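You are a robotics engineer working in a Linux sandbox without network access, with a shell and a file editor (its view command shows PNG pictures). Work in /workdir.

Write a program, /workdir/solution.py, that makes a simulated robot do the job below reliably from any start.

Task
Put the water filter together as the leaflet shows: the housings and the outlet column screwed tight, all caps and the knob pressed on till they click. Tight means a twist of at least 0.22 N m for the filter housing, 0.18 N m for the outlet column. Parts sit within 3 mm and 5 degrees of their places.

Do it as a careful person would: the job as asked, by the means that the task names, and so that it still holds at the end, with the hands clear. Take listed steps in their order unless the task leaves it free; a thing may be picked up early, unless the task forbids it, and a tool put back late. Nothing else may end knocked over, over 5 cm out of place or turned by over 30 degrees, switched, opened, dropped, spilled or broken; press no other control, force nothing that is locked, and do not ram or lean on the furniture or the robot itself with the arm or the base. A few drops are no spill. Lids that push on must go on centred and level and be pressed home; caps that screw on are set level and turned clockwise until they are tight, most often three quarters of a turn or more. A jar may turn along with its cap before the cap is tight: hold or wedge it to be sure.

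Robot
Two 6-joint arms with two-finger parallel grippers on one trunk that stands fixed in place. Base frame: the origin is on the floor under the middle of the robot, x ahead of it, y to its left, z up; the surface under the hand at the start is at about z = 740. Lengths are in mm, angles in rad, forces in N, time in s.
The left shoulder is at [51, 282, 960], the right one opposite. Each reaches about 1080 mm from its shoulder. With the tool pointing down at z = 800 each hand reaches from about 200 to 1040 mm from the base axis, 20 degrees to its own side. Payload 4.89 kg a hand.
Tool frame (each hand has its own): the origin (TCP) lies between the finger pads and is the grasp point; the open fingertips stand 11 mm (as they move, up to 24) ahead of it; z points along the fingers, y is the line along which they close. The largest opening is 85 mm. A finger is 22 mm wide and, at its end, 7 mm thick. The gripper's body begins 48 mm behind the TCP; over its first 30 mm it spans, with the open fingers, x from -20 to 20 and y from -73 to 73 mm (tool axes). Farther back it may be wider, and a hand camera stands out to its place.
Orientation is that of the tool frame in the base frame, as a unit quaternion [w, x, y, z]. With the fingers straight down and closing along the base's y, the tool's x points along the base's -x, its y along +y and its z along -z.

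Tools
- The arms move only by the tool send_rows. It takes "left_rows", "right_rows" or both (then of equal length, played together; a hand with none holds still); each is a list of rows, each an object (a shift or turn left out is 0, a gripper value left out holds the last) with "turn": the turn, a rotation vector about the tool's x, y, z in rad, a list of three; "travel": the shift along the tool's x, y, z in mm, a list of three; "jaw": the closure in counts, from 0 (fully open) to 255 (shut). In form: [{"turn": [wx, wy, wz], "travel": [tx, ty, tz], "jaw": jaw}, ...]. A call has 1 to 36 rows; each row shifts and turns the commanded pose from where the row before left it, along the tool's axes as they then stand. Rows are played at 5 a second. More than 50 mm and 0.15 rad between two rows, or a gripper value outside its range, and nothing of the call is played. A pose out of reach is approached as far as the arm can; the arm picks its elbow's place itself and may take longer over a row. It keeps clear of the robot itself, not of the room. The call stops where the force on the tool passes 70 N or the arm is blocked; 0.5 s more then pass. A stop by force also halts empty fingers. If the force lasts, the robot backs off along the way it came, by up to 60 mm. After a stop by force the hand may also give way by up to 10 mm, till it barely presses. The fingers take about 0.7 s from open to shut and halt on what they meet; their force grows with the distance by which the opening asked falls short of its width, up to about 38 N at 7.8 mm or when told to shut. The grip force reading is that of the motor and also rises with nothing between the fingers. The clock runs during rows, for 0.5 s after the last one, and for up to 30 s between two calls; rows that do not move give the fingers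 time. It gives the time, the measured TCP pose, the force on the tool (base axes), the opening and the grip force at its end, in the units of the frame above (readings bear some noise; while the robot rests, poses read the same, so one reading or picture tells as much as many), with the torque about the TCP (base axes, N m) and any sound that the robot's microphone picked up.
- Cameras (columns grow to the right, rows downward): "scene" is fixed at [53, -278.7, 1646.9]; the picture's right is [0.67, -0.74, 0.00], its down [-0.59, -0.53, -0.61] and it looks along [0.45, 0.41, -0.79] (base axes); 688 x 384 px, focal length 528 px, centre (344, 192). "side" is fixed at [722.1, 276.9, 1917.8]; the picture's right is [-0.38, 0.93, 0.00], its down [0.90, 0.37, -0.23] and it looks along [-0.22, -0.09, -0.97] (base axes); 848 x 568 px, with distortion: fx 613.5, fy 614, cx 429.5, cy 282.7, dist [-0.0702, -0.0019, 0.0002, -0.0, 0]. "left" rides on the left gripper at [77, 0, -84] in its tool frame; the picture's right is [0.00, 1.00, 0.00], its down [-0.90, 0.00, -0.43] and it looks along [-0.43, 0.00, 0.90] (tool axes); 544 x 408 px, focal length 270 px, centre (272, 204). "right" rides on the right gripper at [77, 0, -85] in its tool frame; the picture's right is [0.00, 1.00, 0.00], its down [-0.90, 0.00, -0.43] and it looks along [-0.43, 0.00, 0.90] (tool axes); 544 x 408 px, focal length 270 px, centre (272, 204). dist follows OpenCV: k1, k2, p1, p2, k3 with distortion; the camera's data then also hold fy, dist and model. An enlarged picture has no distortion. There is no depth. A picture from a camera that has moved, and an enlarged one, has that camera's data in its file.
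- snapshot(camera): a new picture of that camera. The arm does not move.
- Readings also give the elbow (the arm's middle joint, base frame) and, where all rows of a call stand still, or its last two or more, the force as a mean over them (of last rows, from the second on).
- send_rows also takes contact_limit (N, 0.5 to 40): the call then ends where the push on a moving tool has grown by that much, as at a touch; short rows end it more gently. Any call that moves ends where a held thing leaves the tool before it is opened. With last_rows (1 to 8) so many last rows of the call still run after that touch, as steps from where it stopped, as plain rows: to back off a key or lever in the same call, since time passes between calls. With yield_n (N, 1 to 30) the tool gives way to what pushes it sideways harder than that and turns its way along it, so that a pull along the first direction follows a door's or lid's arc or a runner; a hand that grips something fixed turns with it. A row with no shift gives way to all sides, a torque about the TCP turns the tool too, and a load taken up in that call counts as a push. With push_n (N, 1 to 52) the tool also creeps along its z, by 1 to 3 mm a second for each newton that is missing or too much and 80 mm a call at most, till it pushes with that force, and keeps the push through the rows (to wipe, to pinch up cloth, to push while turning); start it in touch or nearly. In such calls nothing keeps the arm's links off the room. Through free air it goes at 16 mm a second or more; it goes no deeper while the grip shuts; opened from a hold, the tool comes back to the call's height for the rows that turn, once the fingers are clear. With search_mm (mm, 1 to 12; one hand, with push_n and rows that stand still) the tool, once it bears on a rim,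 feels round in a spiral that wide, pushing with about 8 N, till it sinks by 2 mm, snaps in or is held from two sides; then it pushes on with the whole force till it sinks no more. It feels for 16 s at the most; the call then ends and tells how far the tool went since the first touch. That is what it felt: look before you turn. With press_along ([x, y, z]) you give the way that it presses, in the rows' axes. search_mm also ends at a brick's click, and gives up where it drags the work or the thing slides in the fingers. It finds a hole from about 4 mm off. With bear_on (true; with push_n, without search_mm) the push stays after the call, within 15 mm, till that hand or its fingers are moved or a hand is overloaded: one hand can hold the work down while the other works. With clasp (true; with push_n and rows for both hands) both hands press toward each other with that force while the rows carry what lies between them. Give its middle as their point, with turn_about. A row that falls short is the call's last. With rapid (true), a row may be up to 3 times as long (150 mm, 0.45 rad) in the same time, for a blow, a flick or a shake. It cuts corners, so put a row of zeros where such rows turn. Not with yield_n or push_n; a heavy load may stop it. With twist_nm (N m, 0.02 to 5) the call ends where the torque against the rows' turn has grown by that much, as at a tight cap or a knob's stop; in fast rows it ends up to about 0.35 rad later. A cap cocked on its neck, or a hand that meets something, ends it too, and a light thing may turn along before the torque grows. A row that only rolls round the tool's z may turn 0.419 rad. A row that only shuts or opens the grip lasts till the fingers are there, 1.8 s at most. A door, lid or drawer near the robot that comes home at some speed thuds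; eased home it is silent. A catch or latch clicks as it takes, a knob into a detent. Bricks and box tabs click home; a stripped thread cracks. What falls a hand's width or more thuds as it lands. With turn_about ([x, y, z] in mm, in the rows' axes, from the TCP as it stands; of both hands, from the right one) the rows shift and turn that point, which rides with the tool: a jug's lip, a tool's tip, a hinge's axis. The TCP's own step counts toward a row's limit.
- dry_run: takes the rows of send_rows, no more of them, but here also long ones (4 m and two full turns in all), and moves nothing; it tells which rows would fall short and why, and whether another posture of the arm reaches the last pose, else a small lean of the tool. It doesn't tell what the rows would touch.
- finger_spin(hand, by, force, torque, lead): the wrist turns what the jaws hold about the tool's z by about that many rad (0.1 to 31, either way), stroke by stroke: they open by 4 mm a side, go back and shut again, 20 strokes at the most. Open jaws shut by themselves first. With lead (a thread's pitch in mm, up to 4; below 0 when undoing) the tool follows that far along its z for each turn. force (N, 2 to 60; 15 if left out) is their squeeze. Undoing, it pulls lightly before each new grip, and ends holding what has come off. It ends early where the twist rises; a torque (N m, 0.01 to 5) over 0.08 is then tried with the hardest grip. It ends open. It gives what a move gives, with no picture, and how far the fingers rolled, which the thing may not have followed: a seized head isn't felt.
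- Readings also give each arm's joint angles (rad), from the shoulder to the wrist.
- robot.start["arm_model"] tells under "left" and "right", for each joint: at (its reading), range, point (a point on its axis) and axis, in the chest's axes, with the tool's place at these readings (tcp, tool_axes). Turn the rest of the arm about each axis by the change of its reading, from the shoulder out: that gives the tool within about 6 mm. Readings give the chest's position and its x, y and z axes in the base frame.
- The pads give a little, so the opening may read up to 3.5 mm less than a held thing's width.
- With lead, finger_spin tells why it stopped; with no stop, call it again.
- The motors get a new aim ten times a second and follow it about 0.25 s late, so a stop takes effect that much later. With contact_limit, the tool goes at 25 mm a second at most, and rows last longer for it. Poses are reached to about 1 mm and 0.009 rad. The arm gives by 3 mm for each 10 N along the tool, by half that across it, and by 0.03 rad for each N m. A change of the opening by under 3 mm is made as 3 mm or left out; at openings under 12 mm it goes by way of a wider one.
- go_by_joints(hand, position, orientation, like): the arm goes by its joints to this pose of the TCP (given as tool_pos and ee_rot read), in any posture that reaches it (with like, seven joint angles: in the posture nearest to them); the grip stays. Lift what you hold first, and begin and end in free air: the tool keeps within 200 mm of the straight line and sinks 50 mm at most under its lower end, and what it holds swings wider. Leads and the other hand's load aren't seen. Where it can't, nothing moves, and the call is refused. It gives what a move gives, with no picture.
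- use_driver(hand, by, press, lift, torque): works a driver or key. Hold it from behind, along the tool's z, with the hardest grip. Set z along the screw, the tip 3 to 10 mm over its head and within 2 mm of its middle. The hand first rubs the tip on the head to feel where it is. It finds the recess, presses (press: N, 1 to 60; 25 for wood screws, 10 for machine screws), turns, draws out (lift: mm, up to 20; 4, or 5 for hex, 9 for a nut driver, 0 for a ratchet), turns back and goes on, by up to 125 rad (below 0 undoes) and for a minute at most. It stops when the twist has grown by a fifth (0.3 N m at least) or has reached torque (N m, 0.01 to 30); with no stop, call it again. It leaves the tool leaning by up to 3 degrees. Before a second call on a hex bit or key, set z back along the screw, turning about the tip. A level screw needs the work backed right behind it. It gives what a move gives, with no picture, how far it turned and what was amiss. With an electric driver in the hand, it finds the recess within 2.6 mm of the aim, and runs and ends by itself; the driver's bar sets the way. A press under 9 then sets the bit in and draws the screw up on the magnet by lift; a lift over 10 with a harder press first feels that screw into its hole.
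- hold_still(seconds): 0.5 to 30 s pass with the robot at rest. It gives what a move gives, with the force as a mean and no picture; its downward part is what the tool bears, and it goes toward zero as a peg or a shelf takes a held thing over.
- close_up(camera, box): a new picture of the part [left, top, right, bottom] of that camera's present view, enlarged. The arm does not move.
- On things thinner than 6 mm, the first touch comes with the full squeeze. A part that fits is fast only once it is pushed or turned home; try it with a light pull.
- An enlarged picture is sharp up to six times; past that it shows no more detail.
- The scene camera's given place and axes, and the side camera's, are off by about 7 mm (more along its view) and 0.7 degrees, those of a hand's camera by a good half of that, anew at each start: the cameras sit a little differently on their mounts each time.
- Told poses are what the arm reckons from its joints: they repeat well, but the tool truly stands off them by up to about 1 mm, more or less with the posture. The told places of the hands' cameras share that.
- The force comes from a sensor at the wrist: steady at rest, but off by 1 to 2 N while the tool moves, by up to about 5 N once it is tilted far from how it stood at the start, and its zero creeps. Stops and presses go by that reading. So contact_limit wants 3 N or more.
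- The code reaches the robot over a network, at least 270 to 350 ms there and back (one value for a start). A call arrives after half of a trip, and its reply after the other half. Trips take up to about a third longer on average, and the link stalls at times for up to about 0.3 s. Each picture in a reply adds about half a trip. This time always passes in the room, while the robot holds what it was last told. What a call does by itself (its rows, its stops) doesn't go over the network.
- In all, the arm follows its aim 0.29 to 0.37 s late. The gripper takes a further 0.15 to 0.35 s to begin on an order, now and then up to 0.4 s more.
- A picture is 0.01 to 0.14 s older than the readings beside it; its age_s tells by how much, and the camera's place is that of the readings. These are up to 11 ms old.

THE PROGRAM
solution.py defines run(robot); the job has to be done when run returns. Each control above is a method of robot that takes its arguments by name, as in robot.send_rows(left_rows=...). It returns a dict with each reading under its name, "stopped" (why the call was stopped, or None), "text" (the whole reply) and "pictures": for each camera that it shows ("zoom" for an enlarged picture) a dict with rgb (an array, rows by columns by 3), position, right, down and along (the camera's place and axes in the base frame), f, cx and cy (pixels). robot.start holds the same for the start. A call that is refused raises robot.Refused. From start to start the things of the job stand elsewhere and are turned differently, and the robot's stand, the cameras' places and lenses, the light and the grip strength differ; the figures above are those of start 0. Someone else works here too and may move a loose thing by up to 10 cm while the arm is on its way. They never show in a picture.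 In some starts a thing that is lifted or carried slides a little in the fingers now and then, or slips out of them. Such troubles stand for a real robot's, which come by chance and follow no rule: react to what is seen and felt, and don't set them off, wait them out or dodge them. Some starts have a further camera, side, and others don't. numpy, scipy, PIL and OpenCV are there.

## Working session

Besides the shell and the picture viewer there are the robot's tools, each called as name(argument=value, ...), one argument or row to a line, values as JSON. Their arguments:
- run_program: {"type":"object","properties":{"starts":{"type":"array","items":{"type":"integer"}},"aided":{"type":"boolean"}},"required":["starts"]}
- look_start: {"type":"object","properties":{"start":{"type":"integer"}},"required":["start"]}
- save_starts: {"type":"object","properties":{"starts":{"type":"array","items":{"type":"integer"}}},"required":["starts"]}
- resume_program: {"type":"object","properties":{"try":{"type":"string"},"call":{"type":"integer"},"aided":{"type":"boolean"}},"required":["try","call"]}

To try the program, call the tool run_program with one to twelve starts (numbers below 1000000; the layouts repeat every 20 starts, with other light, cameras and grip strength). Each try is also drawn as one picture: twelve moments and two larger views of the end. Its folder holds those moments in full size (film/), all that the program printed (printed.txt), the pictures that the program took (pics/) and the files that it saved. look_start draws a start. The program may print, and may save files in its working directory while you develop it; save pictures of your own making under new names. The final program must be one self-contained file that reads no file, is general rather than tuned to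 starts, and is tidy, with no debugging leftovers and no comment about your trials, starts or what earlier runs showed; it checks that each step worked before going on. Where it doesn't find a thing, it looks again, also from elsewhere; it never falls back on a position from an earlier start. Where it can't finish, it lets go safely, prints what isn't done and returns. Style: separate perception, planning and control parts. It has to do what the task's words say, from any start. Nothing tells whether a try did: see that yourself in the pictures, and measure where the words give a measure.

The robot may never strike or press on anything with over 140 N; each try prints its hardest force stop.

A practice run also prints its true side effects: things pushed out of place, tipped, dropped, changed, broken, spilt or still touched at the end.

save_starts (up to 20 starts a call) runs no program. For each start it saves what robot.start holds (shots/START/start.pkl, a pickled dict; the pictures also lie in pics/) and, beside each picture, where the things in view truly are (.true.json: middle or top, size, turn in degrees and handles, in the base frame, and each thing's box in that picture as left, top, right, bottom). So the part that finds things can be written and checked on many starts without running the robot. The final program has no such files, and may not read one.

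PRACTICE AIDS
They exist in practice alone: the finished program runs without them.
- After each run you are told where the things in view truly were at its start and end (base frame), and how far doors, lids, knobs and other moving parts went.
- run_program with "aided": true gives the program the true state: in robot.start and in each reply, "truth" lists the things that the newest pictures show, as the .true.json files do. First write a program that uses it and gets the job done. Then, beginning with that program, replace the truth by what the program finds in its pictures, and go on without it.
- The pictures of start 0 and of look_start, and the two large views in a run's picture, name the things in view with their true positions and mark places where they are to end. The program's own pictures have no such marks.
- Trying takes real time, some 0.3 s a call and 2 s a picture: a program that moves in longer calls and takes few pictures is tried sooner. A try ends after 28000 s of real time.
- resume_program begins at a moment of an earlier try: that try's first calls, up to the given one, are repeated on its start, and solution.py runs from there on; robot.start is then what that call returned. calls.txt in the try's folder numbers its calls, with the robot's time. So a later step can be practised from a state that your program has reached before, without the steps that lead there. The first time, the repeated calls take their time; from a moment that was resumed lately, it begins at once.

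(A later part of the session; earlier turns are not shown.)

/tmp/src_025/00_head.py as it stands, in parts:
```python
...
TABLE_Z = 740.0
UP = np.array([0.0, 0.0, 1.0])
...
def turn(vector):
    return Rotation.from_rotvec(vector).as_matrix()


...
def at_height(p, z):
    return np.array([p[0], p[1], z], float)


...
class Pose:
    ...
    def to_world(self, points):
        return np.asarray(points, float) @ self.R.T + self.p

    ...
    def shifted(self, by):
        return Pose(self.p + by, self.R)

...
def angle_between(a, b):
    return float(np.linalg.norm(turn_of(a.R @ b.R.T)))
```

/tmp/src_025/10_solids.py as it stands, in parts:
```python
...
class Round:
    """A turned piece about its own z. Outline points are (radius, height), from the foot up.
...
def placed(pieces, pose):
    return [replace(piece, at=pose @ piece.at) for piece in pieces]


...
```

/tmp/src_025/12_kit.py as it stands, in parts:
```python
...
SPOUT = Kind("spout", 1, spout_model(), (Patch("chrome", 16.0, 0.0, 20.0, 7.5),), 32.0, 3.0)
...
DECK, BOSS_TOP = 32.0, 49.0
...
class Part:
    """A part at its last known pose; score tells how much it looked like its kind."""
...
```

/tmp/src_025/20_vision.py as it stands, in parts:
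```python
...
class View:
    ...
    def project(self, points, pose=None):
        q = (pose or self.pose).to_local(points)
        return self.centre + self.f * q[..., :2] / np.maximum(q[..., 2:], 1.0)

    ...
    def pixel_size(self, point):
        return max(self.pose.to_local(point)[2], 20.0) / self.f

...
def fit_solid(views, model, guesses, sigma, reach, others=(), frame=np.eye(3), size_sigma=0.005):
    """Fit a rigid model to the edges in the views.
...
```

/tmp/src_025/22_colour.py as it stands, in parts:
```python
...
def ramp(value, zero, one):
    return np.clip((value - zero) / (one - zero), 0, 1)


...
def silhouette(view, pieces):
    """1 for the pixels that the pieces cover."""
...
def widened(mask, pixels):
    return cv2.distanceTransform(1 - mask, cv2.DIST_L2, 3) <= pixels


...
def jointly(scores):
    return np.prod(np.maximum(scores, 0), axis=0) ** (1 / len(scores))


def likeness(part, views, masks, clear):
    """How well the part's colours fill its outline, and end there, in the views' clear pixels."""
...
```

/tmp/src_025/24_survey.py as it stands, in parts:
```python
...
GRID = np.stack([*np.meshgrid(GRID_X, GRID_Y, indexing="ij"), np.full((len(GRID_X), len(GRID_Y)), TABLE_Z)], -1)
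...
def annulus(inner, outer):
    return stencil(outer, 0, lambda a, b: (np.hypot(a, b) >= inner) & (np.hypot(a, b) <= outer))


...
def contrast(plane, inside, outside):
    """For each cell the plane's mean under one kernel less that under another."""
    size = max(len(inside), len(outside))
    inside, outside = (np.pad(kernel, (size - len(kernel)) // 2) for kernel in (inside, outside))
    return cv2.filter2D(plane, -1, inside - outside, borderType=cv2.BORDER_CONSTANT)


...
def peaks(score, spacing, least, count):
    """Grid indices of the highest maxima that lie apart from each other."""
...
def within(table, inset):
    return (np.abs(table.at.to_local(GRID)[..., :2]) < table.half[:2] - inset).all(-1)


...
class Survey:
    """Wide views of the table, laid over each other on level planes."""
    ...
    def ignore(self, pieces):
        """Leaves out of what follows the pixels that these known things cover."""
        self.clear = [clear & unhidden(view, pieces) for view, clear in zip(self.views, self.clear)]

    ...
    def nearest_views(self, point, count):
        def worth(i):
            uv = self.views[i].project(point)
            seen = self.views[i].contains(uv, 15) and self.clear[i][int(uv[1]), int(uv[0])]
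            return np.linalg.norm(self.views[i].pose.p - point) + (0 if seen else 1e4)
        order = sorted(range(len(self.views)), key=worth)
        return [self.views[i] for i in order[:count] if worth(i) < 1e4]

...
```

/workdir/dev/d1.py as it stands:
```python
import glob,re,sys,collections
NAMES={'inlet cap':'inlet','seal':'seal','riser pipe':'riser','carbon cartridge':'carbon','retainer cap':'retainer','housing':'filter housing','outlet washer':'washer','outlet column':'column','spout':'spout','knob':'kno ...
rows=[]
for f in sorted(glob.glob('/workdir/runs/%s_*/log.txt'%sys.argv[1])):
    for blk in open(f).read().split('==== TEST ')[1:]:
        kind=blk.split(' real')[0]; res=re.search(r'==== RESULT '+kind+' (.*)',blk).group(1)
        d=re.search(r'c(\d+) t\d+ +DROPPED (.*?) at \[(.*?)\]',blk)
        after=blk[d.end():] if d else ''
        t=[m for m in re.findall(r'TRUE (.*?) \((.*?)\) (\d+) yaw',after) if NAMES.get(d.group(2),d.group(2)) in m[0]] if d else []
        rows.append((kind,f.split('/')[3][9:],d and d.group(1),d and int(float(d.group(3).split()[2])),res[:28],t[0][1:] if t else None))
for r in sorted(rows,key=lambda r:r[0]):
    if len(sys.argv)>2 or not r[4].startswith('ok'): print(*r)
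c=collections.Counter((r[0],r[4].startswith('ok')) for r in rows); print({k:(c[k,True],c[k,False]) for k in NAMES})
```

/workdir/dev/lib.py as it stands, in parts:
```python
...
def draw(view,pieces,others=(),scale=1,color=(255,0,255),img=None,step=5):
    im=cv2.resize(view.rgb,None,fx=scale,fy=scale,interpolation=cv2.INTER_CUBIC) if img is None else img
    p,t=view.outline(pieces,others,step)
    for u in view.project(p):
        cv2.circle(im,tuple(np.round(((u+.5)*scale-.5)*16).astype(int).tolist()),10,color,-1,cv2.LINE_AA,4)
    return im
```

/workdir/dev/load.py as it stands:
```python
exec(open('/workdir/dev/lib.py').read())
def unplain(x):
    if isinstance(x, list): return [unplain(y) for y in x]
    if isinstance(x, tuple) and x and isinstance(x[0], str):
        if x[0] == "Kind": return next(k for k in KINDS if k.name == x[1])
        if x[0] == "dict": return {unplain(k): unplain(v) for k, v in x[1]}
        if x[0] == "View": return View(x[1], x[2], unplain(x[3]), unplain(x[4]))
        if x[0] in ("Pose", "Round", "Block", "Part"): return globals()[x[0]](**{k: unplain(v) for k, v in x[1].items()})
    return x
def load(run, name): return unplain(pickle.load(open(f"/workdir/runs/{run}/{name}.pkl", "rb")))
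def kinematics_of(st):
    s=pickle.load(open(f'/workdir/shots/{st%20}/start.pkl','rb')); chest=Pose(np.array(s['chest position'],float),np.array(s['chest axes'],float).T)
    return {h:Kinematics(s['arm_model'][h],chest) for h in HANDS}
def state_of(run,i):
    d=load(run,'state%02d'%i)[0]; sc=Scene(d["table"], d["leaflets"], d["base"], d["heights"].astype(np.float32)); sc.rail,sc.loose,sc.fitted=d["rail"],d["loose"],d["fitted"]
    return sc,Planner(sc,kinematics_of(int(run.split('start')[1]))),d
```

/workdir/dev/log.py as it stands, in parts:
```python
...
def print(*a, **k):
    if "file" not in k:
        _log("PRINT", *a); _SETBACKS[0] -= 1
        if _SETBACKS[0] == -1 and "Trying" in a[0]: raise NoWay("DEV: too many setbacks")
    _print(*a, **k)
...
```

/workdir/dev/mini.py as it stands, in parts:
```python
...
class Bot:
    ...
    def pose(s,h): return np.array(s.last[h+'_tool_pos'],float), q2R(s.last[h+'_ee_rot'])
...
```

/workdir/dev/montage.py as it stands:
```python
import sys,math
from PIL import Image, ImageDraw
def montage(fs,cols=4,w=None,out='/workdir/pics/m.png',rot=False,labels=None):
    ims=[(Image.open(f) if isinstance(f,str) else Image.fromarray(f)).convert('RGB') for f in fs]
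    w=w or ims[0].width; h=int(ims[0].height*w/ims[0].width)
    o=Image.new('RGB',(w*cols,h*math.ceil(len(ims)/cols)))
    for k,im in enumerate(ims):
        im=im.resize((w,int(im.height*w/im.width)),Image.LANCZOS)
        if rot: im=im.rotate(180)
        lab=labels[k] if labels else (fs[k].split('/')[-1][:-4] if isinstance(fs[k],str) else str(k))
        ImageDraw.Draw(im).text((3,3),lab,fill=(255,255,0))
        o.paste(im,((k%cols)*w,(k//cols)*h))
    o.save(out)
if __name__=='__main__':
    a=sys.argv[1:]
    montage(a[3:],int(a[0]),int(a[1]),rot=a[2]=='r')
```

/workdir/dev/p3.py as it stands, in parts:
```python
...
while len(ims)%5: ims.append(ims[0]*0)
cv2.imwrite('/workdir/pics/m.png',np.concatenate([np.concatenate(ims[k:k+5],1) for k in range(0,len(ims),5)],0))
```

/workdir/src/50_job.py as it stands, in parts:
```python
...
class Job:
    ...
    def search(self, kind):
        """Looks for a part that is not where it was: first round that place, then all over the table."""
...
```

```bash
cd /workdir && cat runs/025_start13/log.txt | cut -c1-190 | grep -v "touch\|seated\|guide" | head -120
```

```text
c32 t48 calibrated [6, 3, 1, 1, 1, 1] [-1.14 -1.02  0.56] [-0.13 -0.06  0.22] [462.35 242.23 740.  ] -80.15
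c48 t75 calibrated [6, 3, 1, 1, 1, 1] [ 0.97 -2.13  0.12] [-0.1  -0.    0.12] [461.51 241.77 740.  ] -79.99
c48 t75    find housing [([381.0, 599.0, 769.0], 1.6, 0.51), ([540.0, 584.0, 769.0], 1.6, 0.48), ([233.0, 576.0, 769.0], 1.6, 0.43), ([469.0, 597.0, 768.0], 1.6, 0.15)]
c48 t75    find sediment cartridge [([214.0, 282.0, 777.0], 0.0, 0.69), ([486.0, -407.0, 776.0], 0.0, 0.09)]
c48 t75    find carbon cartridge [([231.0, 352.0, 777.0], 0.0, 0.6), ([396.0, -413.0, 776.0], 0.0, 0.07)]
c48 t75    find resin cartridge [([262.0, 465.0, 776.0], 0.0, 0.88), ([307.0, -331.0, 776.0], 0.0, 0.39)]
c48 t75    find seal [([309.0, 323.0, 759.0], 0.0, 0.57), ([314.0, 147.0, 758.0], 0.0, 0.47), ([311.0, 235.0, 759.0], 0.0, 0.46), ([194.0, 349.0, 758.0], 0.0, 0.03)]
c48 t75    find outlet washer [([316.0, 80.0, 758.0], 0.0, 0.77), ([393.0, -249.0, 759.0], 0.0, 0.11)]
c48 t75    find outlet column [([506.0, -148.0, 813.0], 0.0, 0.6), ([320.0, -305.0, 813.0], 0.0, 0.1)]
c48 t75    find riser pipe [([407.0, 11.0, 798.0], 0.0, 0.24), ([450.0, 3.0, 799.0], 0.0, 0.2), ([494.0, -4.0, 798.0], 0.0, 0.18), ([495.0, -512.0, 798.0], 0.0, 0.07)]
c48 t75    find retainer cap [([309.0, -48.0, 749.0], 0.0, 0.73), ([252.0, -64.0, 749.0], 0.0, 0.72), ([234.0, 104.0, 749.0], 0.0, 0.56), ([459.0, -250.0, 748.0], 0.0, 0.08)]
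c48 t75    find inlet cap [([275.0, 6.0, 750.0], 0.0, 0.77), ([386.0, -330.0, 749.0], 0.0, 0.4)]
c48 t75    find knob [([524.0, -95.0, 750.0], 0.0, 0.29), ([508.0, 1.0, 750.0], 0.0, 0.1)]
c48 t75    find spout [([375.0, -192.0, 750.0], 0.0, 0.38), ([340.0, 60.0, 750.0], 0.0, 0.3)]
c48 t75 ==== STEP 0 inlet cap real 146 cpu 19 rss 427
c48 t75 inlet cap -160.0 left  [275.   6. 769.] -45/0 40.0 -> [434. 399. 800.] 60/0 cost 0.1 real 146
c50 t92    sight v001 [274.9    6.88 740.47] d [-0.16  0.56 -0.1 ] dyaw -0.0 sup 0.78 scale 0.996
c54 t100       send_rows {} {'stopped': 'stopped in row 3 (left hand): the held thing left the tool; the commanded pose is now the measured one'} [275.9, 6.9, 816.3] F [0.6, 0.2, -0.1] open 
c54 t100 PRINT Trying again: the inlet cap has slipped out.
c60 t107    find inlet cap [([249.0, 12.0, 750.0], 1.6, 0.78)]
c60 t107 inlet cap -160.0 left STAGE [249.  12. 765.] -25/-0 40.0 -> [330. 432. 765.] -180/0 cost 2.1 real 184
c62 t112    sight v002 [256.62   8.3  750.04] d [-0.14 -0.08 -0.03] dyaw 0.6 sup 0.84 scale 0.999
c66 t120    take True 19.6 34.7
c68 t126    held  v003 d [ 0.38 -0.01 -0.16] turn [ 0.01 -0.13  0.  ] sup 0.73 scale 1.006
c73 t136 inlet cap -160.0 left STAGE [349. 431. 766.] 0/45 40.0 -> [330. 414. 767.] 90/-45 cost 2.0 real 226
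c75 t144    sight v004 [322.09 427.88 750.08] d [ 0.33 -2.61  0.02] dyaw -0.0 sup 0.79 scale 1.001
c79 t152    take True 19.9 35.2
c81 t159    held  v005 d [ 1.3  -0.36  0.26] turn [-1.14  0.28 -0.  ] sup 0.78 scale 1.010
c86 t169 inlet cap -160.0 left  [331. 430. 768.] 30/11 40.0 -> [435. 401. 799.] 60/11 cost 1.5 real 274
c88 t175    sight v006 [328.45 429.13 740.6 ] d [-0.58 -0.22 -0.02] dyaw 0.0 sup 0.83 scale 0.999
c92 t182    take True 19.6 34.7
c94 t184    held  v007 d [-0.44 -0.26 -0.48] turn [-0.09  0.1  -0.  ] sup 0.77 scale 0.999
c99 t193    insert True foot 33.8 rest 36.0
c100 t196       send_rows {'push_n': 36.0} {'heard': 'snap'} [435.6, 402.0, 797.3] F [-6.8, 0.2, 36.1] open 19.2
c105 t206    press -0.6 0.0 snap
c105 t206 ==== STEP 1 seal real 332 cpu 26 rss 427
c105 t206 seal -100.0 left  [311. 261. 783.] 0/0 20.4 -> [438. 365. 798.] 15/0 cost 1.7 real 334
c107 t210    sight v009 [310.72 235.   756.34] d [-0.78 -0.06  0.01] dyaw 0.0 sup 0.97 scale 1.000
c112 t219    take True 6.3 34.6
c114 t221    held  v010 d [ 0.1   0.37 -0.26] turn [ 0.39  2.45 -1.91] sup 0.90 scale 1.002
c123 t234    insert True foot 47.5 rest 47.0
c127 t239 ==== STEP 2 seal real 383 cpu 29 rss 427
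c127 t239 seal -14.0 left  [322. 346. 783.] -30/0 20.4 -> [459. 282. 798.] 0/0 cost 1.7 real 384
c129 t244    sight v013 [307.71 322.95 756.4 ] d [-0.92 -0.14  0.02] dyaw 0.0 sup 0.98 scale 1.001
c133 t252    take True 6.3 33.7
c135 t254    held  v014 d [0.04 1.52 0.17] turn [ 0.12 -0.14  0.19] sup 0.94 scale 1.004
c144 t266       send_rows {'contact_limit': 7.0} {'stopped': 'stopped in row 3 (left hand): the force on the tool passed its limit at 70 N (the readings are from after the stop); the command
c144 t266    insert True foot 46.2 rest 47.0
c148 t271 ==== STEP 3 seal real 434 cpu 32 rss 427
c148 t271 seal 72.0 left  [321. 173. 782.] -15/0 20.4 -> [481. 196. 798.] -15/0 cost 1.8 real 435
c150 t275    sight v017 [313.89 147.45 755.79] d [-0.43 -0.02  0.1 ] dyaw -0.0 sup 0.94 scale 1.004
c154 t283    take True 6.3 34.5
c156 t285    held  v018 d [0.55 0.6  0.01] turn [-0.47 -0.66  1.64] sup 0.91 scale 1.005
c165 t297    insert True foot 46.6 rest 47.0
c169 t302 ==== STEP 4 riser pipe real 482 cpu 35 rss 427
c169 t302 riser pipe -100.0 left  [494.  -4. 847.] -30/0 32.0 -> [444. 341. 872.] 15/0 cost 0.0 real 482
c171 t306    sight v021 [494.63  -4.3  748.46] d [0.44 0.12 0.05] dyaw -0.0 sup 0.66 scale 1.002
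c175 t314    take True 11.9 34.3
c177 t317    held  v022 d [-0.27  0.03  0.04] turn [-0.3  -0.15 -0.  ] sup 0.84 scale 0.999
c186 t331    insert True foot 34.8 rest 34.0
c190 t336 ==== STEP 5 riser pipe real 526 cpu 36 rss 427
c190 t336 riser pipe -14.0 left  [450.   3. 847.] -30/0 32.0 -> [459. 256. 872.] 0/0 cost 0.0 real 527
c192 t339    sight v025 [449.89   2.97 748.81] d [-0.51  0.32  0.01] dyaw -0.0 sup 0.75 scale 1.000
c197 t348    take True 11.9 34.9
c199 t351    held  v026 d [-1.23  0.11 -0.13] turn [-0.3  -0.54  0.  ] sup 0.77 scale 0.998
c208 t365    insert True foot 35.0 rest 34.0
c212 t370 ==== STEP 6 riser pipe real 572 cpu 38 rss 427
c212 t370 riser pipe 72.0 left  [407.  11. 847.] -30/0 32.0 -> [474. 171. 872.] -15/0 cost 0.0 real 572
c214 t373    sight v029 [405.74   9.87 748.37] d [-1.45 -0.9   0.05] dyaw -0.0 sup 0.75 scale 1.002
c218 t381    take True 11.9 34.9
c220 t383    held  v030 d [-0.17  0.24  0.04] turn [-0.28 -0.28 -0.  ] sup 0.77 scale 1.003
c227 t394    insert True foot 34.2 rest 34.0
c231 t399 ==== STEP 7 sediment cartridge real 610 cpu 39 rss 427
c231 t399 sediment cartridge -100.0 left  [215. 280. 809.] -45/11 60.0 -> [446. 342. 857.] 15/11 cost 1.2 real 611
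c233 t402    sight v033 [207.1  274.3  741.47] d [-6.41 -7.67  0.01] dyaw -0.0 sup 0.13 scale 1.000
c233 t402 PRINT Trying again: the sediment cartridge is not where it was.
c239 t409    find sediment cartridge [([228.0, 218.0, 776.0], 0.0, 0.78), ([392.0, 372.0, 792.0], 1.6, 0.36), ([412.0, 224.0, 792.0], 1.6, 0.26), ([430.0, 254.0, 776.0], 0.0, 0.17)]
c239 t409 sediment cartridge -100.0 left  [228. 218. 809.] -15/0 60.0 -> [444. 341. 857.] 15/0 cost 0.0 real 626
c241 t414    sight v034 [227.89 218.71 740.32] d [ 0.07  0.42 -0.02] dyaw 0.0 sup 0.66 scale 0.999
c245 t422    take True 38.5 35.3
c247 t424    held  v035 d [ 0.27 -0.49  0.71] turn [ 0.11 -0.11  0.  ] sup 0.59 scale 0.998
c256 t444    insert True foot 48.7 rest 49.0
c260 t449 ==== STEP 8 carbon cartridge real 691 cpu 43 rss 427
c260 t449 carbon cartridge -14.0 left  [235. 352. 807.] 0/20 60.0 -> [463. 256. 856.] 0/20 cost 2.1 real 692
c262 t454    sight v038 [230.75 351.98 740.51] d [ 0.23  0.03 -0.03] dyaw -0.0 sup 0.68 scale 0.999
c266 t463    take True 39.2 34.2
c268 t465    held  v039 d [-0.1 -0.4  0. ] turn [ 0.29 -0.05 -0.  ] sup 0.58 scale 0.999
c272 t480    insert True foot 49.3 rest 49.0
c276 t485 ==== STEP 9 resin cartridge real 748 cpu 46 rss 427
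c276 t485 resin cartridge 72.0 left  [264. 466. 808.] 30/11 60.0 -> [477. 170. 857.] -15/11 cost 1.2 real 749
c278 t490    sight v042 [262.37 464.85 740.44] d [ 0.49 -0.36 -0.05] dyaw 0.0 sup 0.70 scale 0.998
c283 t500       send_rows {} {'stopped': 'stopped in row 3 (left hand): the held thing left the tool; the commanded pose is now the measured one'} [264.4, 465.6, 856.5] F [1.6, 0.6, -0.8] op
c283 t500 PRINT Trying again: the resin cartridge has slipped out.
c289 t506    find resin cartridge [([303.0, 488.0, 760.0], 1.6, 0.9), ([263.0, 468.0, 760.0], 1.6, 0.09), ([330.0, 511.0, 792.0], 1.6, 0.04)]
c289 t506 resin cartridge 72.0 left STAGE [315. 492. 768.] 25/11 60.0 -> [412. 500. 768.] 0/11 cost 2.2 real 776
c291 t511    sight v043 [271.18 472.43 760.21] d [ 0.46 -0.44 -0.03] dyaw 0.1 sup 0.90 scale 0.999
c295 t520    take True 39.2 34.7
c297 t522    held  v044 d [ 0.06 -0.21  1.64] turn [ 0.65 -0.59 -0.  ] sup 0.84 scale 0.991
c302 t532 resin cartridge 72.0 left STAGE [417. 500. 767.] 0/35 60.0 -> [406. 497. 793.] 150/-55 cost 1.4 real 809
c304 t534    sight v045 [365.04 500.58 760.  ] d [ 1.09  0.22 -0.16] dyaw 0.4 sup 0.85 scale 0.993
c308 t542    take True 39.2 34.4
c311 t552    held  v046 d [0.29 0.07 1.28] turn [-0.13 -1.15  0.  ] sup 0.79 scale 1.005
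c316 t562 resin cartridge 72.0 left  [401. 500. 808.] 30/0 60.0 -> [475. 171. 857.] -15/0 cost 0.0 real 857
c318 t569    sight v047 [400.97 499.53 739.48] d [-0.09 -0.42 -0.04] dyaw 0.0 sup 0.73 scale 0.998
c322 t578    take True 39.2 35.0
c323 t580       send_rows {} {'stopped': 'stopped in row 7 (left hand): the held thing left the tool; the commanded pose is now the measured one'} [510.9, 434.0, 910.4] F [0.4, 0.0, -0.3] op
c323 t580 PRINT Trying again: the resin cartridge has slipped out.
c329 t587    find resin cartridge [([463.0, 466.0, 760.0], 1.6, 0.89), ([485.0, 432.0, 792.0], 1.6, 0.06)]
c329 t587 resin cartridge 72.0 left STAGE [447. 477. 766.] 144/45 60.0 -> [432. 495. 796.] 60/-45 cost 0.3 real 896
c331 t595    sight v048 [492.92 445.47 759.75] d [ 0.44  0.89 -0.14] dyaw 0.1 sup 0.88 scale 0.994
c335 t604    take True 39.2 33.9
c337 t611    held  v049 d [ 0.69 -0.76 -0.32] turn [0.   1.07 0.  ] sup 0.70 scale 0.995
c342 t621 resin cartridge 72.0 left  [435. 501. 808.] 30/0 60.0 -> [475. 171. 857.] -15/0 cost 0.0 real 949
c344 t624    sight v050 [435.33 501.35 739.86] d [-0.16  0.58 -0.02] dyaw -0.0 sup 0.77 scale 0.999
c348 t633    take True 39.2 34.8
c350 t638    held  v051 d [-1.07 -0.07 -0.23] turn [ 0.02 -0.67 -0.  ] sup 0.80 scale 0.999
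c358 t658    insert True foot 48.9 rest 49.0
c362 t663 ==== STEP 10 retainer cap real 1026 cpu 58 rss 427
c362 t663 retainer cap -100.0 left  [234. 104. 768.] -30/0 49.0 -> [444. 341. 889.] 15/0 cost 0.9 real 1027
c364 t669    sight v054 [234.36 104.75 740.22] d [ 0.14  0.34 -0.04] dyaw -0.0 sup 0.84 scale 0.999
```

```bash
cd /workdir && ls runs/026_*/search*.pkl | wc -l; grep -h TRUE runs/026_start4/log.txt | sed 's/^c[0-9]* t[0-9]* *//' | awk 'NR%6==0' | head -14; python3 dev/d1.py 026 | cut -c1-110
```

```text
243
TRUE carbon cartridge (365.0, 13.0, 760.0) 90 yaw -89.0 [732.0, 788.0]
TRUE riser pipe (438.0, -28.0, 798.0) 0 yaw -91.0 [748.0, 848.0]
TRUE riser pipe (425.0, 75.0, 746.0) 90 yaw -12.0 [740.0, 752.0]
TRUE retainer cap (435.0, 43.0, 754.0) 88 yaw 84.0 [734.0, 775.0]
carbon cartridge 1 695 1026 no grasp reaches the carbon  ('651.0, 227.0, 760.0', '90')
carbon cartridge 9 99 1026 no grasp reaches the carbon  ('596.0, 278.0, 825.0', '0')
inlet cap 0 393 833 no grasp reaches the inlet c None
inlet cap 11 456 916 no grasp reaches the inlet c None
inlet cap 12 321 866 no grasp reaches the inlet c None
inlet cap 16 141 838 no grasp reaches the inlet c None
inlet cap 2 355 865 no grasp reaches the inlet c None
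inlet cap 4 507 842 no grasp reaches the inlet c None
inlet cap 6 None None no grasp reaches the inlet c None
knob 16 450 1000 no grasp reaches the knob None
knob 6 377 1000 TOO MANY None
outlet column 12 188 978 TOO MANY None
outlet column 6 595 977 no grasp reaches the outlet  None
outlet washer 1 57 850 no grasp reaches the outlet  ('383.0, 24.0, 758.0', '0')
outlet washer 11 260 850 no grasp reaches the outlet  ('381.0, 198.0, 742.0', '0')
outlet washer 12 97 852 the outlet washer is not to  ('579.0, 135.0, 787.0', '28')
outlet washer 16 284 846 TOO MANY ('530.0, 62.0, 742.0', '180')
outlet washer 18 457 855 no grasp reaches the outlet  ('458.0, -73.0, 758.0', '0')
outlet washer 9 326 852 no grasp reaches the outlet  ('592.0, 118.0, 785.0', '59')
retainer cap 0 140 949 no grasp reaches the retaine ('597.0, 220.0, 797.0', '0')
retainer cap 1 561 931 TOO MANY None
retainer cap 11 56 912 TOO MANY None
retainer cap 16 251 949 the retainer cap is not to b None
retainer cap 18 80 948 TOO MANY ('655.0, 122.0, 754.0', '90')
retainer cap 4 336 939 TOO MANY ('435.0, 43.0, 754.0', '88')
retainer cap 6 451 950 no grasp reaches the retaine None
retainer cap 9 453 947 TOO MANY ('590.0, 363.0, 797.0', '0')
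riser pipe 0 267 936 no grasp reaches the riser p ('601.0, 216.0, 855.0', '0')
riser pipe 11 147 935 TOO MANY ('425.0, 149.0, 788.0', '102')
riser pipe 16 494 932 no grasp reaches the riser p ('722.0, 272.0, 746.0', '90')
riser pipe 18 249 933 TOO MANY ('593.0, 231.0, 778.0', '90')
riser pipe 2 85 935 no free spot for the riser p ('675.0, 35.0, 765.0', '114')
riser pipe 4 237 937 TOO MANY ('413.0, 78.0, 746.0', '90')
riser pipe 6 553 935 no grasp reaches the riser p None
riser pipe 9 509 920 no grasp reaches the riser p ('639.0, 38.0, 798.0', '8')
seal 0 79 846 the seal is not to be seen ('547.0, 255.0, 766.0', '61')
seal 1 424 843 TOO MANY ('434.0, 189.0, 758.0', '17')
seal 11 550 844 TOO MANY ('377.0, 93.0, 763.0', '27')
seal 12 361 846 the seal is not to be seen ('591.0, 387.0, 786.0', '25')
seal 16 549 844 TOO MANY ('611.0, 307.0, 784.0', '25')
seal 2 541 844 no grasp reaches the seal ('471.0, 268.0, 758.0', '0')
seal 9 268 845 TOO MANY ('525.0, 359.0, 764.0', '28')
spout 0 57 958 no grasp reaches the spout ('722.0, -31.0, 752.0', '90')
spout 1 281 1000 no grasp reaches the spout ('543.0, -75.0, 752.0', '90')
spout 11 402 1003 no grasp reaches the spout ('399.0, 228.0, 781.0', '14')
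spout 12 436 863 no grasp reaches the spout ('374.0, -151.0, 752.0', '90')
spout 16 436 1002 no grasp reaches the spout ('467.0, 51.0, 760.0', '67')
spout 18 56 812 no grasp reaches the spout ('547.0, -255.0, 752.0', '90')
spout 4 137 973 TOO MANY ('410.0, -86.0, 753.0', '167')
spout 6 667 1002 no grasp reaches the spout None
spout 9 564 936 no grasp reaches the spout ('532.0, 56.0, 759.0', '66')
{'inlet cap': (10, 7), 'seal': (3, 7), 'riser pipe': (7, 8), 'carbon cartridge': (8, 2), 'retainer cap': (6, 8
```

```bash
cd /workdir && cat dev/lib.py && cat > dev/f0.py <<'EOF'
# dataset of searches: (run, call, kind name, truth or None, old best)
import glob,re,pickle,os
NAMES={'inlet cap':'inlet','seal':'seal','riser pipe':'riser','carbon cartridge':'carbon','retainer cap':'retainer','housing':'filter housing','outlet washer':'washer','outlet column':'column','spout':'spout','knob':'knob'}
rows=[]
for f in sorted(glob.glob('/workdir/runs/026_*/log.txt')):
    run=f.split('/')[3]
    for blk in open(f).read().split('==== TEST ')[1:]:
        kind=blk.split(' real')[0]
        d=re.search(r'c(\d+) t\d+ +DROPPED (.*?) at \[(.*?)\]',blk)
        if not d: continue
        after=blk[d.end():]; kind=d.group(2)
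        m=re.search(r'c(\d+) t\d+ +find '+kind+r' (.*)',after)
        if not m: continue
        upto=after[:m.start()]
        t=[x for x in re.findall(r'TRUE (.*?) \((.*?)\) (\d+) yaw (\S+)',upto) if NAMES.get(kind,kind) in x[0]]
        truth=[(tuple(map(float,x[1].split(','))),int(x[2]),x[3]) for x in t]
        if os.path.exists('/workdir/runs/%s/search%s.pkl'%(run,m.group(1))):
            rows.append((run,int(m.group(1)),kind,truth[-1] if truth else None,eval(m.group(2))[:3],[float(v) for v in d.group(3).split()]))
pickle.dump(rows,open('/workdir/dev/searches.pkl','wb'))
import collections; print(len(rows),collections.Counter((r[2],r[3] is not None) for r in rows))
EOF
python3 dev/f0.py
```

```text
import glob,pickle,sys,os,time
for _f in sorted(glob.glob('/workdir/src/[0-8]*.py')): exec(compile(open(_f).read(),_f,'exec'))
sys.path[:0]=['/workdir/dev','/workdir']
from montage import montage
np.set_printoptions(precision=2,suppress=True,linewidth=160)
NOFIX=Pose(np.zeros(3))
def draw(view,pieces,others=(),scale=1,color=(255,0,255),img=None,step=5):
    im=cv2.resize(view.rgb,None,fx=scale,fy=scale,interpolation=cv2.INTER_CUBIC) if img is None else img
    p,t=view.outline(pieces,others,step)
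    for u in view.project(p):
        cv2.circle(im,tuple(np.round(((u+.5)*scale-.5)*16).astype(int).tolist()),10,color,-1,cv2.LINE_AA,4)
    return im
127 Counter({('outlet column', False): 19, ('inlet cap', False): 16, ('riser pipe', True): 14, ('spout', True): 12, ('knob', False): 10, ('seal', True): 9, ('carbon cartridge', True): 9, ('outlet washer', True): 8, ('retainer cap', True): 7, ('housing', False): 7, ('retainer cap', False): 6, ('housing', True): 3, ('outlet washer', False): 2, ('spout', False): 2, ('carbon cartridge', False): 1, ('seal', False): 1, ('riser pipe', False): 1})
```

```bash
cd /workdir && cat > dev/stray.py <<'EOF'
import copy
WINDOW_PIXEL = 1.4

def window(view, point, size):
    """A square of the view, size mm wide round the point, and the map from the view's pixels to its own."""
    count = 2 * round(size / WINDOW_PIXEL / 2) + 1
    scale = view.pixel_size(point) / WINDOW_PIXEL
    offset = (count - 1) / 2 - scale * view.project(point)
    matrix = np.c_[scale * np.eye(2), offset]
    part = copy.copy(view)
    part.f, part.centre, part.size = view.f * scale, view.centre * scale + offset, np.array([count, count])
    part.rgb = cv2.warpAffine(view.rgb, matrix, (count, count))
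    return part, matrix

def orientations(kind):
    step = 0.2 if kind.height > 50 or kind.is_ring else 0.26
    most = math.pi if len(kind.patches) > 1 else math.pi / 2
    if kind is SPOUT:
        return [turn(UP * yaw) for yaw in np.arange(0, 2 * math.pi, 0.1)]
    return [turn(UP * yaw) @ turn((0.0, lean, 0.0)) for lean in np.linspace(0, most, round(most / step) + 1)
            for yaw in np.linspace(0, 2 * math.pi, max(1, round(2 * math.pi * math.sin(lean) / step)), endpoint=False)]

def patch_areas(view, part):
    """For each of a part's patches the pixels that it covers and those close round it."""
    pixel = view.pixel_size(part.middle)
    whole = silhouette(view, part.pieces)
    beyond = ~widened(whole, 1.0 + 1.5 / pixel)
    for patch in part.kind.patches:
        piece = Round(((patch.radius, patch.low), (patch.radius, patch.high)), patch.bore, at=part.pose)
        area = whole if len(part.kind.patches) == 1 else silhouette(view, [piece])
        yield area > 0, widened(area, 7.0 / pixel) & beyond & patch.stands_out

def spots(s, kind, expected, count=5):
    patch = kind.patches[0]
    size = math.hypot(patch.radius, (patch.high - patch.low) / 2) if not kind.is_ring else patch.radius
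    heights = np.arange(4.0, BOSS_TOP + patch.high + 10, 7.0)
    scores = np.stack([contrast(s.plane(patch.colour, h), annulus(0, size), annulus(size + 4, size + 14)) for h in heights])
    best = scores.max(0) * expected
    return [(GRID[i] + UP * heights[scores[:, i[0], i[1]].argmax()], best[i], expected[i]) for i in peaks(best, size + 20, 0.03, count)]

def matches(s, kind, spot, reach=25.0):
    patch = kind.patches[0]
    anchor = UP * (patch.low + patch.high) / 2
    extent = max(np.linalg.norm(piece.at.to_world(piece.corners) - anchor, axis=1).max() for piece in kind.model)
    line = np.arange(-reach, reach + 1, 2.0)
    places = spot + np.stack(np.meshgrid(line, line, line), -1).reshape(-1, 3)
    windows = []
    for view in s.nearest_views(spot, 4):
        i = s.views.index(view)
        small, matrix = window(view, spot, 2 * (extent + reach) + 16)
        planes = [cv2.warpAffine(np.float32(s.masks[i][p.colour] * s.clear[i]), matrix, small.size) for p in kind.patches]
        u, v = np.clip(small.project(places).round().astype(int), 0, small.size - 1).T
        windows.append((small, planes, (v, u)))
    found = []
    for rotation in orientations(kind) if windows else ():
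        part = Part(kind, Pose(spot - rotation @ anchor, rotation))
        total = 0
        for small, planes, index in windows:
            maps = [contrast(plane, np.float32(inside) / (inside.sum() + 5), np.float32(around) / (around.sum() + 5))
                    for plane, (inside, around) in zip(planes, patch_areas(small, part))]
            total = total + jointly(maps)[index] / len(windows)
        level = part.level + places[:, 2] - spot[2]
        total = total * (level > -2.5) * (level < BOSS_TOP + 10)
        best = total.argmax()
        found.append(Part(kind, part.pose.shifted(places[best] - spot), total[best]))
    chosen = []
    for part in sorted(found, key=lambda part: -part.score):
        if len(chosen) < 4 and all(angle_between(part.pose, other.pose) > 0.3 if kind is SPOUT else abs(part.pose.axis @ other.pose.axis) < 0.93 for other in chosen):
            chosen.append(part)
    return chosen

def fit_free(part, views, others):
    centred = Pose(part.pose.p - part.middle, part.pose.R)
    fit = fit_solid(views, placed(part.kind.model, centred), [Pose(part.middle)], (3, 3, 3, 0.12, 0.12, 0.12), 2.5, others)
    return replace(fit, pose=fit.pose @ centred)

def locate(s, kind, spot, known):
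    out = []
    for part in matches(s, kind, spot):
        fit = fit_free(part, s.nearest_views(part.middle, 4) or s.views[:1], known)
        looks = likeness(Part(kind, fit.pose), s.views, s.masks, s.clear)
        out.append((Part(kind, fit.pose, looks * math.sqrt(fit.support)), part.score, looks, fit.support))
    return sorted(out, key=lambda o: -o[0].score)
EOF
cat > dev/f1.py <<'EOF'
exec(open('/workdir/dev/load.py').read()); exec(open('/workdir/dev/stray.py').read())
rows=pickle.load(open('/workdir/dev/searches.pkl','rb'))
def setup(r):
    run,c,name,truth,old,at=r
    views,kind,known=load(run,'search%d'%c); sc=load(run,'scene'); table,heights,tone=sc[0],sc[3],sc[6]
    s=Survey(views,tone); s.ignore(known[2:])
    expected=within(table,-10)*ramp(np.linalg.norm(GRID-at_height(at,TABLE_Z),axis=2),400,340)*np.where(heights>45,.5,1)
    return s,kind,known,expected
if __name__=='__main__':
  for n,r in enumerate(rows):
    if r[3] is None or not any(a in r[2] for a in sys.argv[1:]): continue
    t0=time.time(); s,kind,known,expected=setup(r); sp=spots(s,kind,expected); c=np.array(r[3][0]); 
    res=[(o[0],k,p) for k,p in enumerate(sp[:3]) if (o:=locate(s,kind,p[0],known))]
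    res.sort(key=lambda o:-o[0][0].score*o[2][2])
    if not res: print(n,r[0][9:],kind.name[:7],'NONE'); continue
    (part,m,l,su),k,p=res[0]
    print(n,r[0][9:],kind.name[:7],'true z%d t%d'%(c[2]-740,r[3][1]),'spot%d %.2f'%(k,p[1]),'err',(part.middle-c).round().astype(int),'lean %d'%math.degrees(part.pose.lean),'m%.2f l%.2f s%.2f => %.2f'%(m,l,su,part.score),'| next',[round(float(o[0][0].score),2) for o in res[1:]],'%.0fs'%(time.time()-t0))
EOF
(python3 dev/f1.py seal washer carbon > /tmp/a.txt 2>&1 &  python3 dev/f1.py riser retainer > /tmp/b.txt 2>&1; wait); cat /tmp/a.txt /tmp/b.txt
```

```text
1 0 seal NONE
7 0 carbon  true z20 t90 spot0 0.35 err [1 0 0] lean 88 m0.53 l0.56 s0.78 => 0.49 | next [] 2s
11 1 outlet  true z18 t0 spot0 0.66 err [ -1   0 -14] lean 0 m0.84 l0.90 s1.00 => 0.90 | next [0.31, 0.25] 2s
20 1 seal true z18 t17 spot0 0.28 err [-1  0 -3] lean 17 m0.59 l0.69 s1.00 => 0.69 | next [0.22, 0.21] 2s
23 1 carbon  true z20 t90 spot0 0.44 err [ 0  1 -1] lean 89 m0.67 l0.73 s0.69 => 0.60 | next [0.14, 0.08] 4s
28 11 carbon  true z36 t0 spot2 0.21 err [1 1 1] lean 0 m0.66 l0.61 s0.97 => 0.60 | next [0.16, 0.06] 2s
30 11 outlet  true z2 t0 spot0 0.72 err [1 1 0] lean 3 m0.79 l0.81 s0.99 => 0.81 | next [0.27, 0.17] 2s
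37 11 seal NONE
39 12 outlet  true z47 t28 spot0 0.43 err [ -84 -376  -12] lean 67 m0.83 l0.85 s0.00 => 0.00 | next [] 1s
40 12 carbon  true z68 t0 spot0 0.34 err [0 0 0] lean 0 m0.70 l0.74 s0.87 => 0.69 | next [0.24, 0.11] 3s
44 12 seal true z46 t25 spot2 0.05 err [ -5 356 -35] lean 49 m0.07 l0.13 s0.70 => 0.11 | next [0.08] 2s
55 16 outlet  true z2 t180 spot0 0.55 err [ 1 -1  3] lean 25 m0.63 l0.64 s0.82 => 0.58 | next [0.32, 0.25] 2s
61 16 seal true z15 t17 spot0 0.22 err [ 1 -1 -3] lean 14 m0.47 l0.62 s0.85 => 0.58 | next [0.35, 0.28] 2s
67 18 carbon  true z19 t90 spot2 0.17 err [ 15 -77  82] lean 33 m0.40 l0.56 s0.38 => 0.35 | next [0.0] 1s
68 18 outlet  true z18 t0 spot0 0.65 err [ 0  0 -4] lean 11 m0.83 l0.83 s1.00 => 0.83 | next [0.31, 0.19] 2s
71 18 seal true z18 t15 spot1 0.26 err [ 0  0 -7] lean 8 m0.67 l0.78 s1.00 => 0.78 | next [0.19] 1s
78 2 carbon  true z27 t77 spot0 0.46 err [ 0  1 -1] lean 100 m0.59 l0.79 s0.76 => 0.69 | next [0.29, 0.1] 3s
83 2 outlet  true z34 t180 spot0 0.72 err [ 0  1 -1] lean 6 m0.82 l0.83 s0.99 => 0.83 | next [] 1s
85 2 seal true z47 t26 spot0 0.22 err [   7 -139  -30] lean 70 m0.21 l0.24 s0.30 => 0.13 | next [] 1s
87 4 carbon  true z19 t90 spot0 0.47 err [ -5 -11  40] lean 58 m0.73 l0.43 s0.53 => 0.31 | next [0.15, 0.15] 2s
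100 6 seal true z14 t17 spot0 0.34 err [-172   12   24] lean 77 m0.47 l0.34 s0.30 => 0.19 | next [0.09, 0.07] 2s
101 6 outlet  true z10 t180 spot0 0.74 err [-2 -1  1] lean 5 m0.83 l0.85 s0.98 => 0.85 | next [0.32] 2s
103 6 carbon  true z20 t90 spot0 0.39 err [ 0 -1  0] lean 88 m0.62 l0.64 s0.72 => 0.54 | next [0.2, 0.1] 4s
114 9 carbon  true z85 t0 spot2 0.17 err [-256   11  -67] lean 86 m0.35 l0.34 s0.11 => 0.11 | next [0.0] 1s
117 9 seal true z24 t28 spot1 0.24 err [-1  0  1] lean 26 m0.56 l0.59 s0.87 => 0.55 | next [] 2s
118 9 outlet  true z45 t59 spot1 0.43 err [-1  0  0] lean 62 m0.57 l0.75 s0.72 => 0.63 | next [0.31, 0.24] 2s
3 0 retaine NONE
6 0 riser p true z115 t0 spot2 0.19 err [20 -1 -6] lean 23 m0.18 l0.15 s0.45 => 0.10 | next [0.08, 0.06] 24s
17 1 riser p NONE
21 1 riser p true z38 t90 spot0 0.51 err [-5  3 22] lean 121 m0.56 l0.59 s0.80 => 0.53 | next [0.49, 0.46] 17s
26 11 riser p true z58 t0 spot1 0.62 err [ -48 -210  -18] lean 46 m0.07 l0.05 s0.34 => 0.03 | next [0.03, 0.02] 9s
27 11 riser p true z48 t102 spot0 0.57 err [-12   2  22] lean 127 m0.43 l0.38 s0.63 => 0.30 | next [] 9s
45 12 retaine true z8 t0 spot0 0.72 err [ 1 -3 -3] lean 105 m0.77 l0.74 s0.71 => 0.62 | next [0.28, 0.25] 2s
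48 12 riser p true z38 t90 spot0 0.61 err [1 0 0] lean 91 m0.42 l0.45 s0.85 => 0.41 | next [0.38, 0.03] 20s
49 12 riser p true z58 t0 spot1 0.54 err [  90 -158   38] lean 47 m0.07 l0.07 s0.30 => 0.04 | next [] 3s
50 16 retaine true z8 t0 spot2 0.31 err [-3 18 37] lean 113 m0.70 l0.71 s0.73 => 0.60 | next [0.6, 0.33] 1s
59 16 riser p NONE
63 18 retaine true z14 t90 spot0 0.42 err [1 2 0] lean 83 m0.56 l0.55 s0.79 => 0.49 | next [0.03] 1s
65 18 riser p true z38 t90 spot0 0.54 err [ 43 -13 -10] lean 78 m0.45 l0.44 s0.49 => 0.31 | next [0.1, 0.1] 25s
75 2 riser p true z25 t114 spot2 0.34 err [-130 -268   62] lean 53 m0.06 l0.08 s0.13 => 0.03 | next [] 6s
86 2 retaine true z8 t0 spot0 0.78 err [0 0 1] lean 6 m0.83 l0.81 s0.98 => 0.80 | next [0.31] 1s
90 4 riser p true z6 t90 spot0 0.39 err [-2  0  1] lean 90 m0.44 l0.67 s0.79 => 0.60 | next [0.12] 15s
92 4 retaine true z14 t88 spot0 0.55 err [-2  0  2] lean 84 m0.59 l0.72 s0.79 => 0.64 | next [0.25, 0.0] 2s
102 6 riser p true z38 t90 spot0 0.54 err [-2 -4  0] lean 87 m0.39 l0.39 s0.76 => 0.34 | next [0.18, 0.06] 15s
119 9 riser p true z6 t90 spot2 0.55 err [-379  -22   39] lean 147 m0.14 l0.12 s0.38 => 0.08 | next [0.07, 0.04] 7s
120 9 retaine NONE
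121 9 riser p true z58 t8 spot1 0.53 err [ -27 -176   39] lean 48 m0.05 l0.04 s0.27 => 0.02 | next [0.02] 6s
```

```bash
cd /workdir && cat > dev/f2.py <<'EOF'
# crops of the search views round the truth, with the best fit drawn
src=open('/workdir/dev/f1.py').read().split("if __name__")[0]; exec(src)
tiles=[]
for n in map(int,sys.argv[1:]):
    r=rows[n]; s,kind,known,expected=setup(r); c=np.array(r[3][0]) if r[3] else None
    res=[o[0] for p in spots(s,kind,expected)[:3] if (o:=locate(s,kind,p[0],known))]; res.sort(key=lambda o:-o[0].score)
    if c is None: c=res[0][0].middle
    row=[]
    for v,cl in list(zip(s.views,s.clear))[:3]:
        im=v.rgb.copy(); im[~cl]=(im[~cl]*0.75).astype(np.uint8)
        big=draw(v,res[0][0].pieces,known,2,img=cv2.resize(im,None,fx=2,fy=2),step=4) if res else cv2.resize(im,None,fx=2,fy=2)
        u=2*v.project(c); t=cv2.warpAffine(big,np.float32([[1,0,110-u[0]],[0,1,110-u[1]]]),(220,220)); row.append(t)
    while len(row)<3: row.append(np.zeros((220,220,3),np.uint8))
    row=np.hstack(row); cv2.putText(row,'%d %s (%d)'%(n,kind.name,len(s.views)),(3,14),0,.5,(255,0,0),1); tiles.append(row)
if len(tiles)%2: tiles.append(0*tiles[0])
cv2.imwrite('/workdir/pics/m.png',np.vstack([np.hstack(tiles[i:i+2]) for i in range(0,len(tiles),2)])[...,::-1])
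EOF
python3 dev/f2.py 1 37 39 44 67 85 87 100 114 11
```

```text
(no output)
```

View /workdir/pics/m.png

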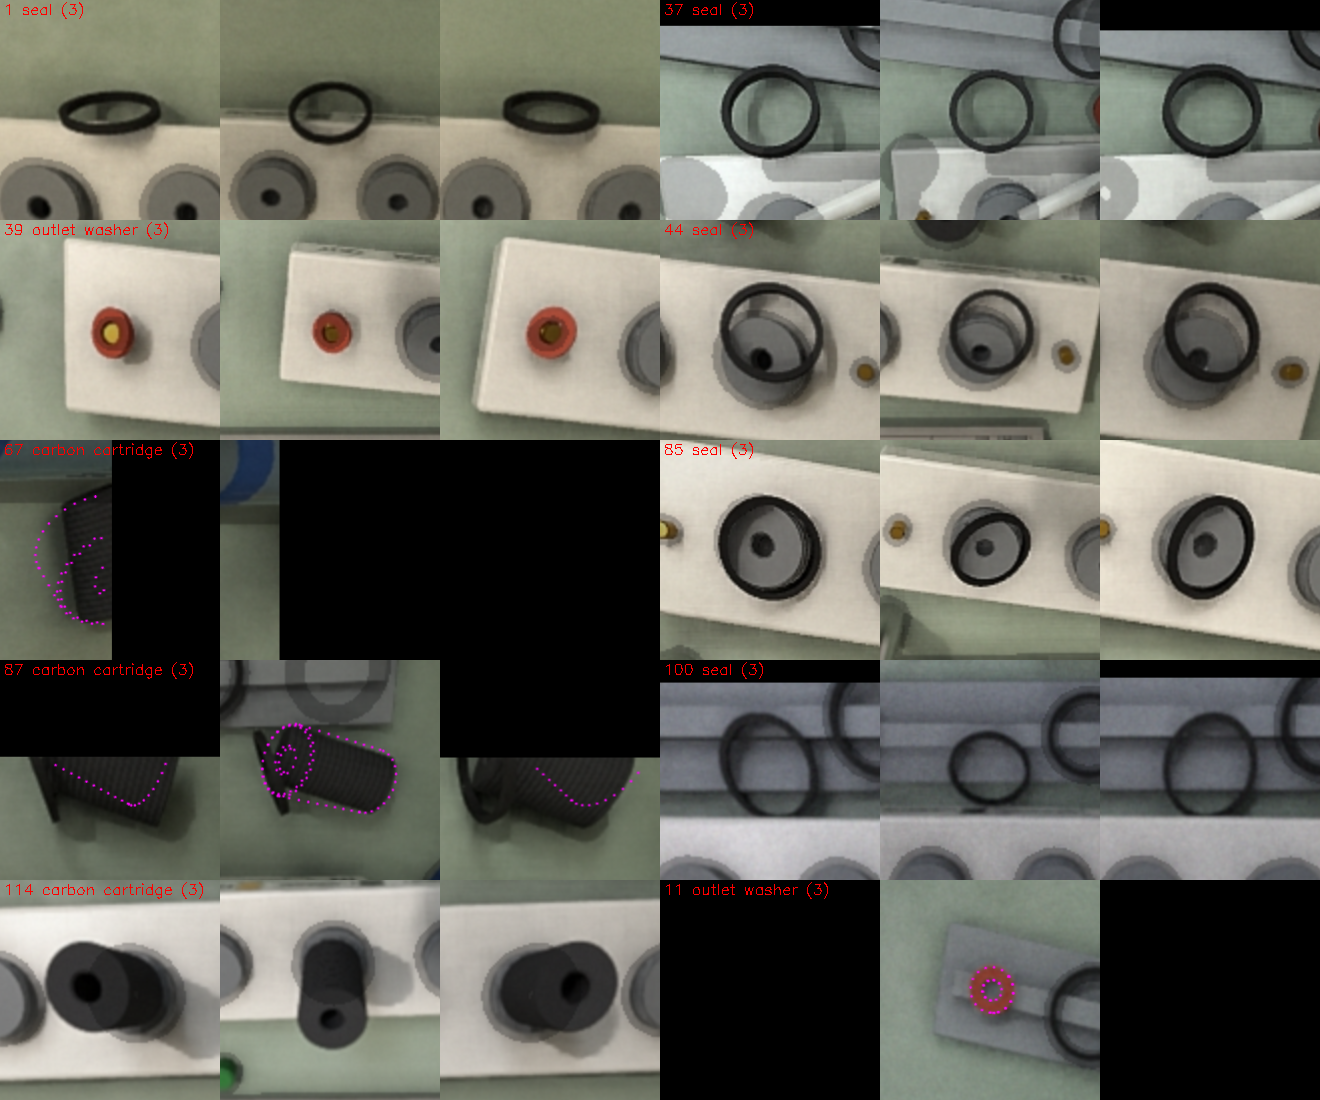

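```bash
cd /workdir && python3 dev/f2.py 17 21 26 27 59 65 75 119 121 45
```

```text
(no output)
```

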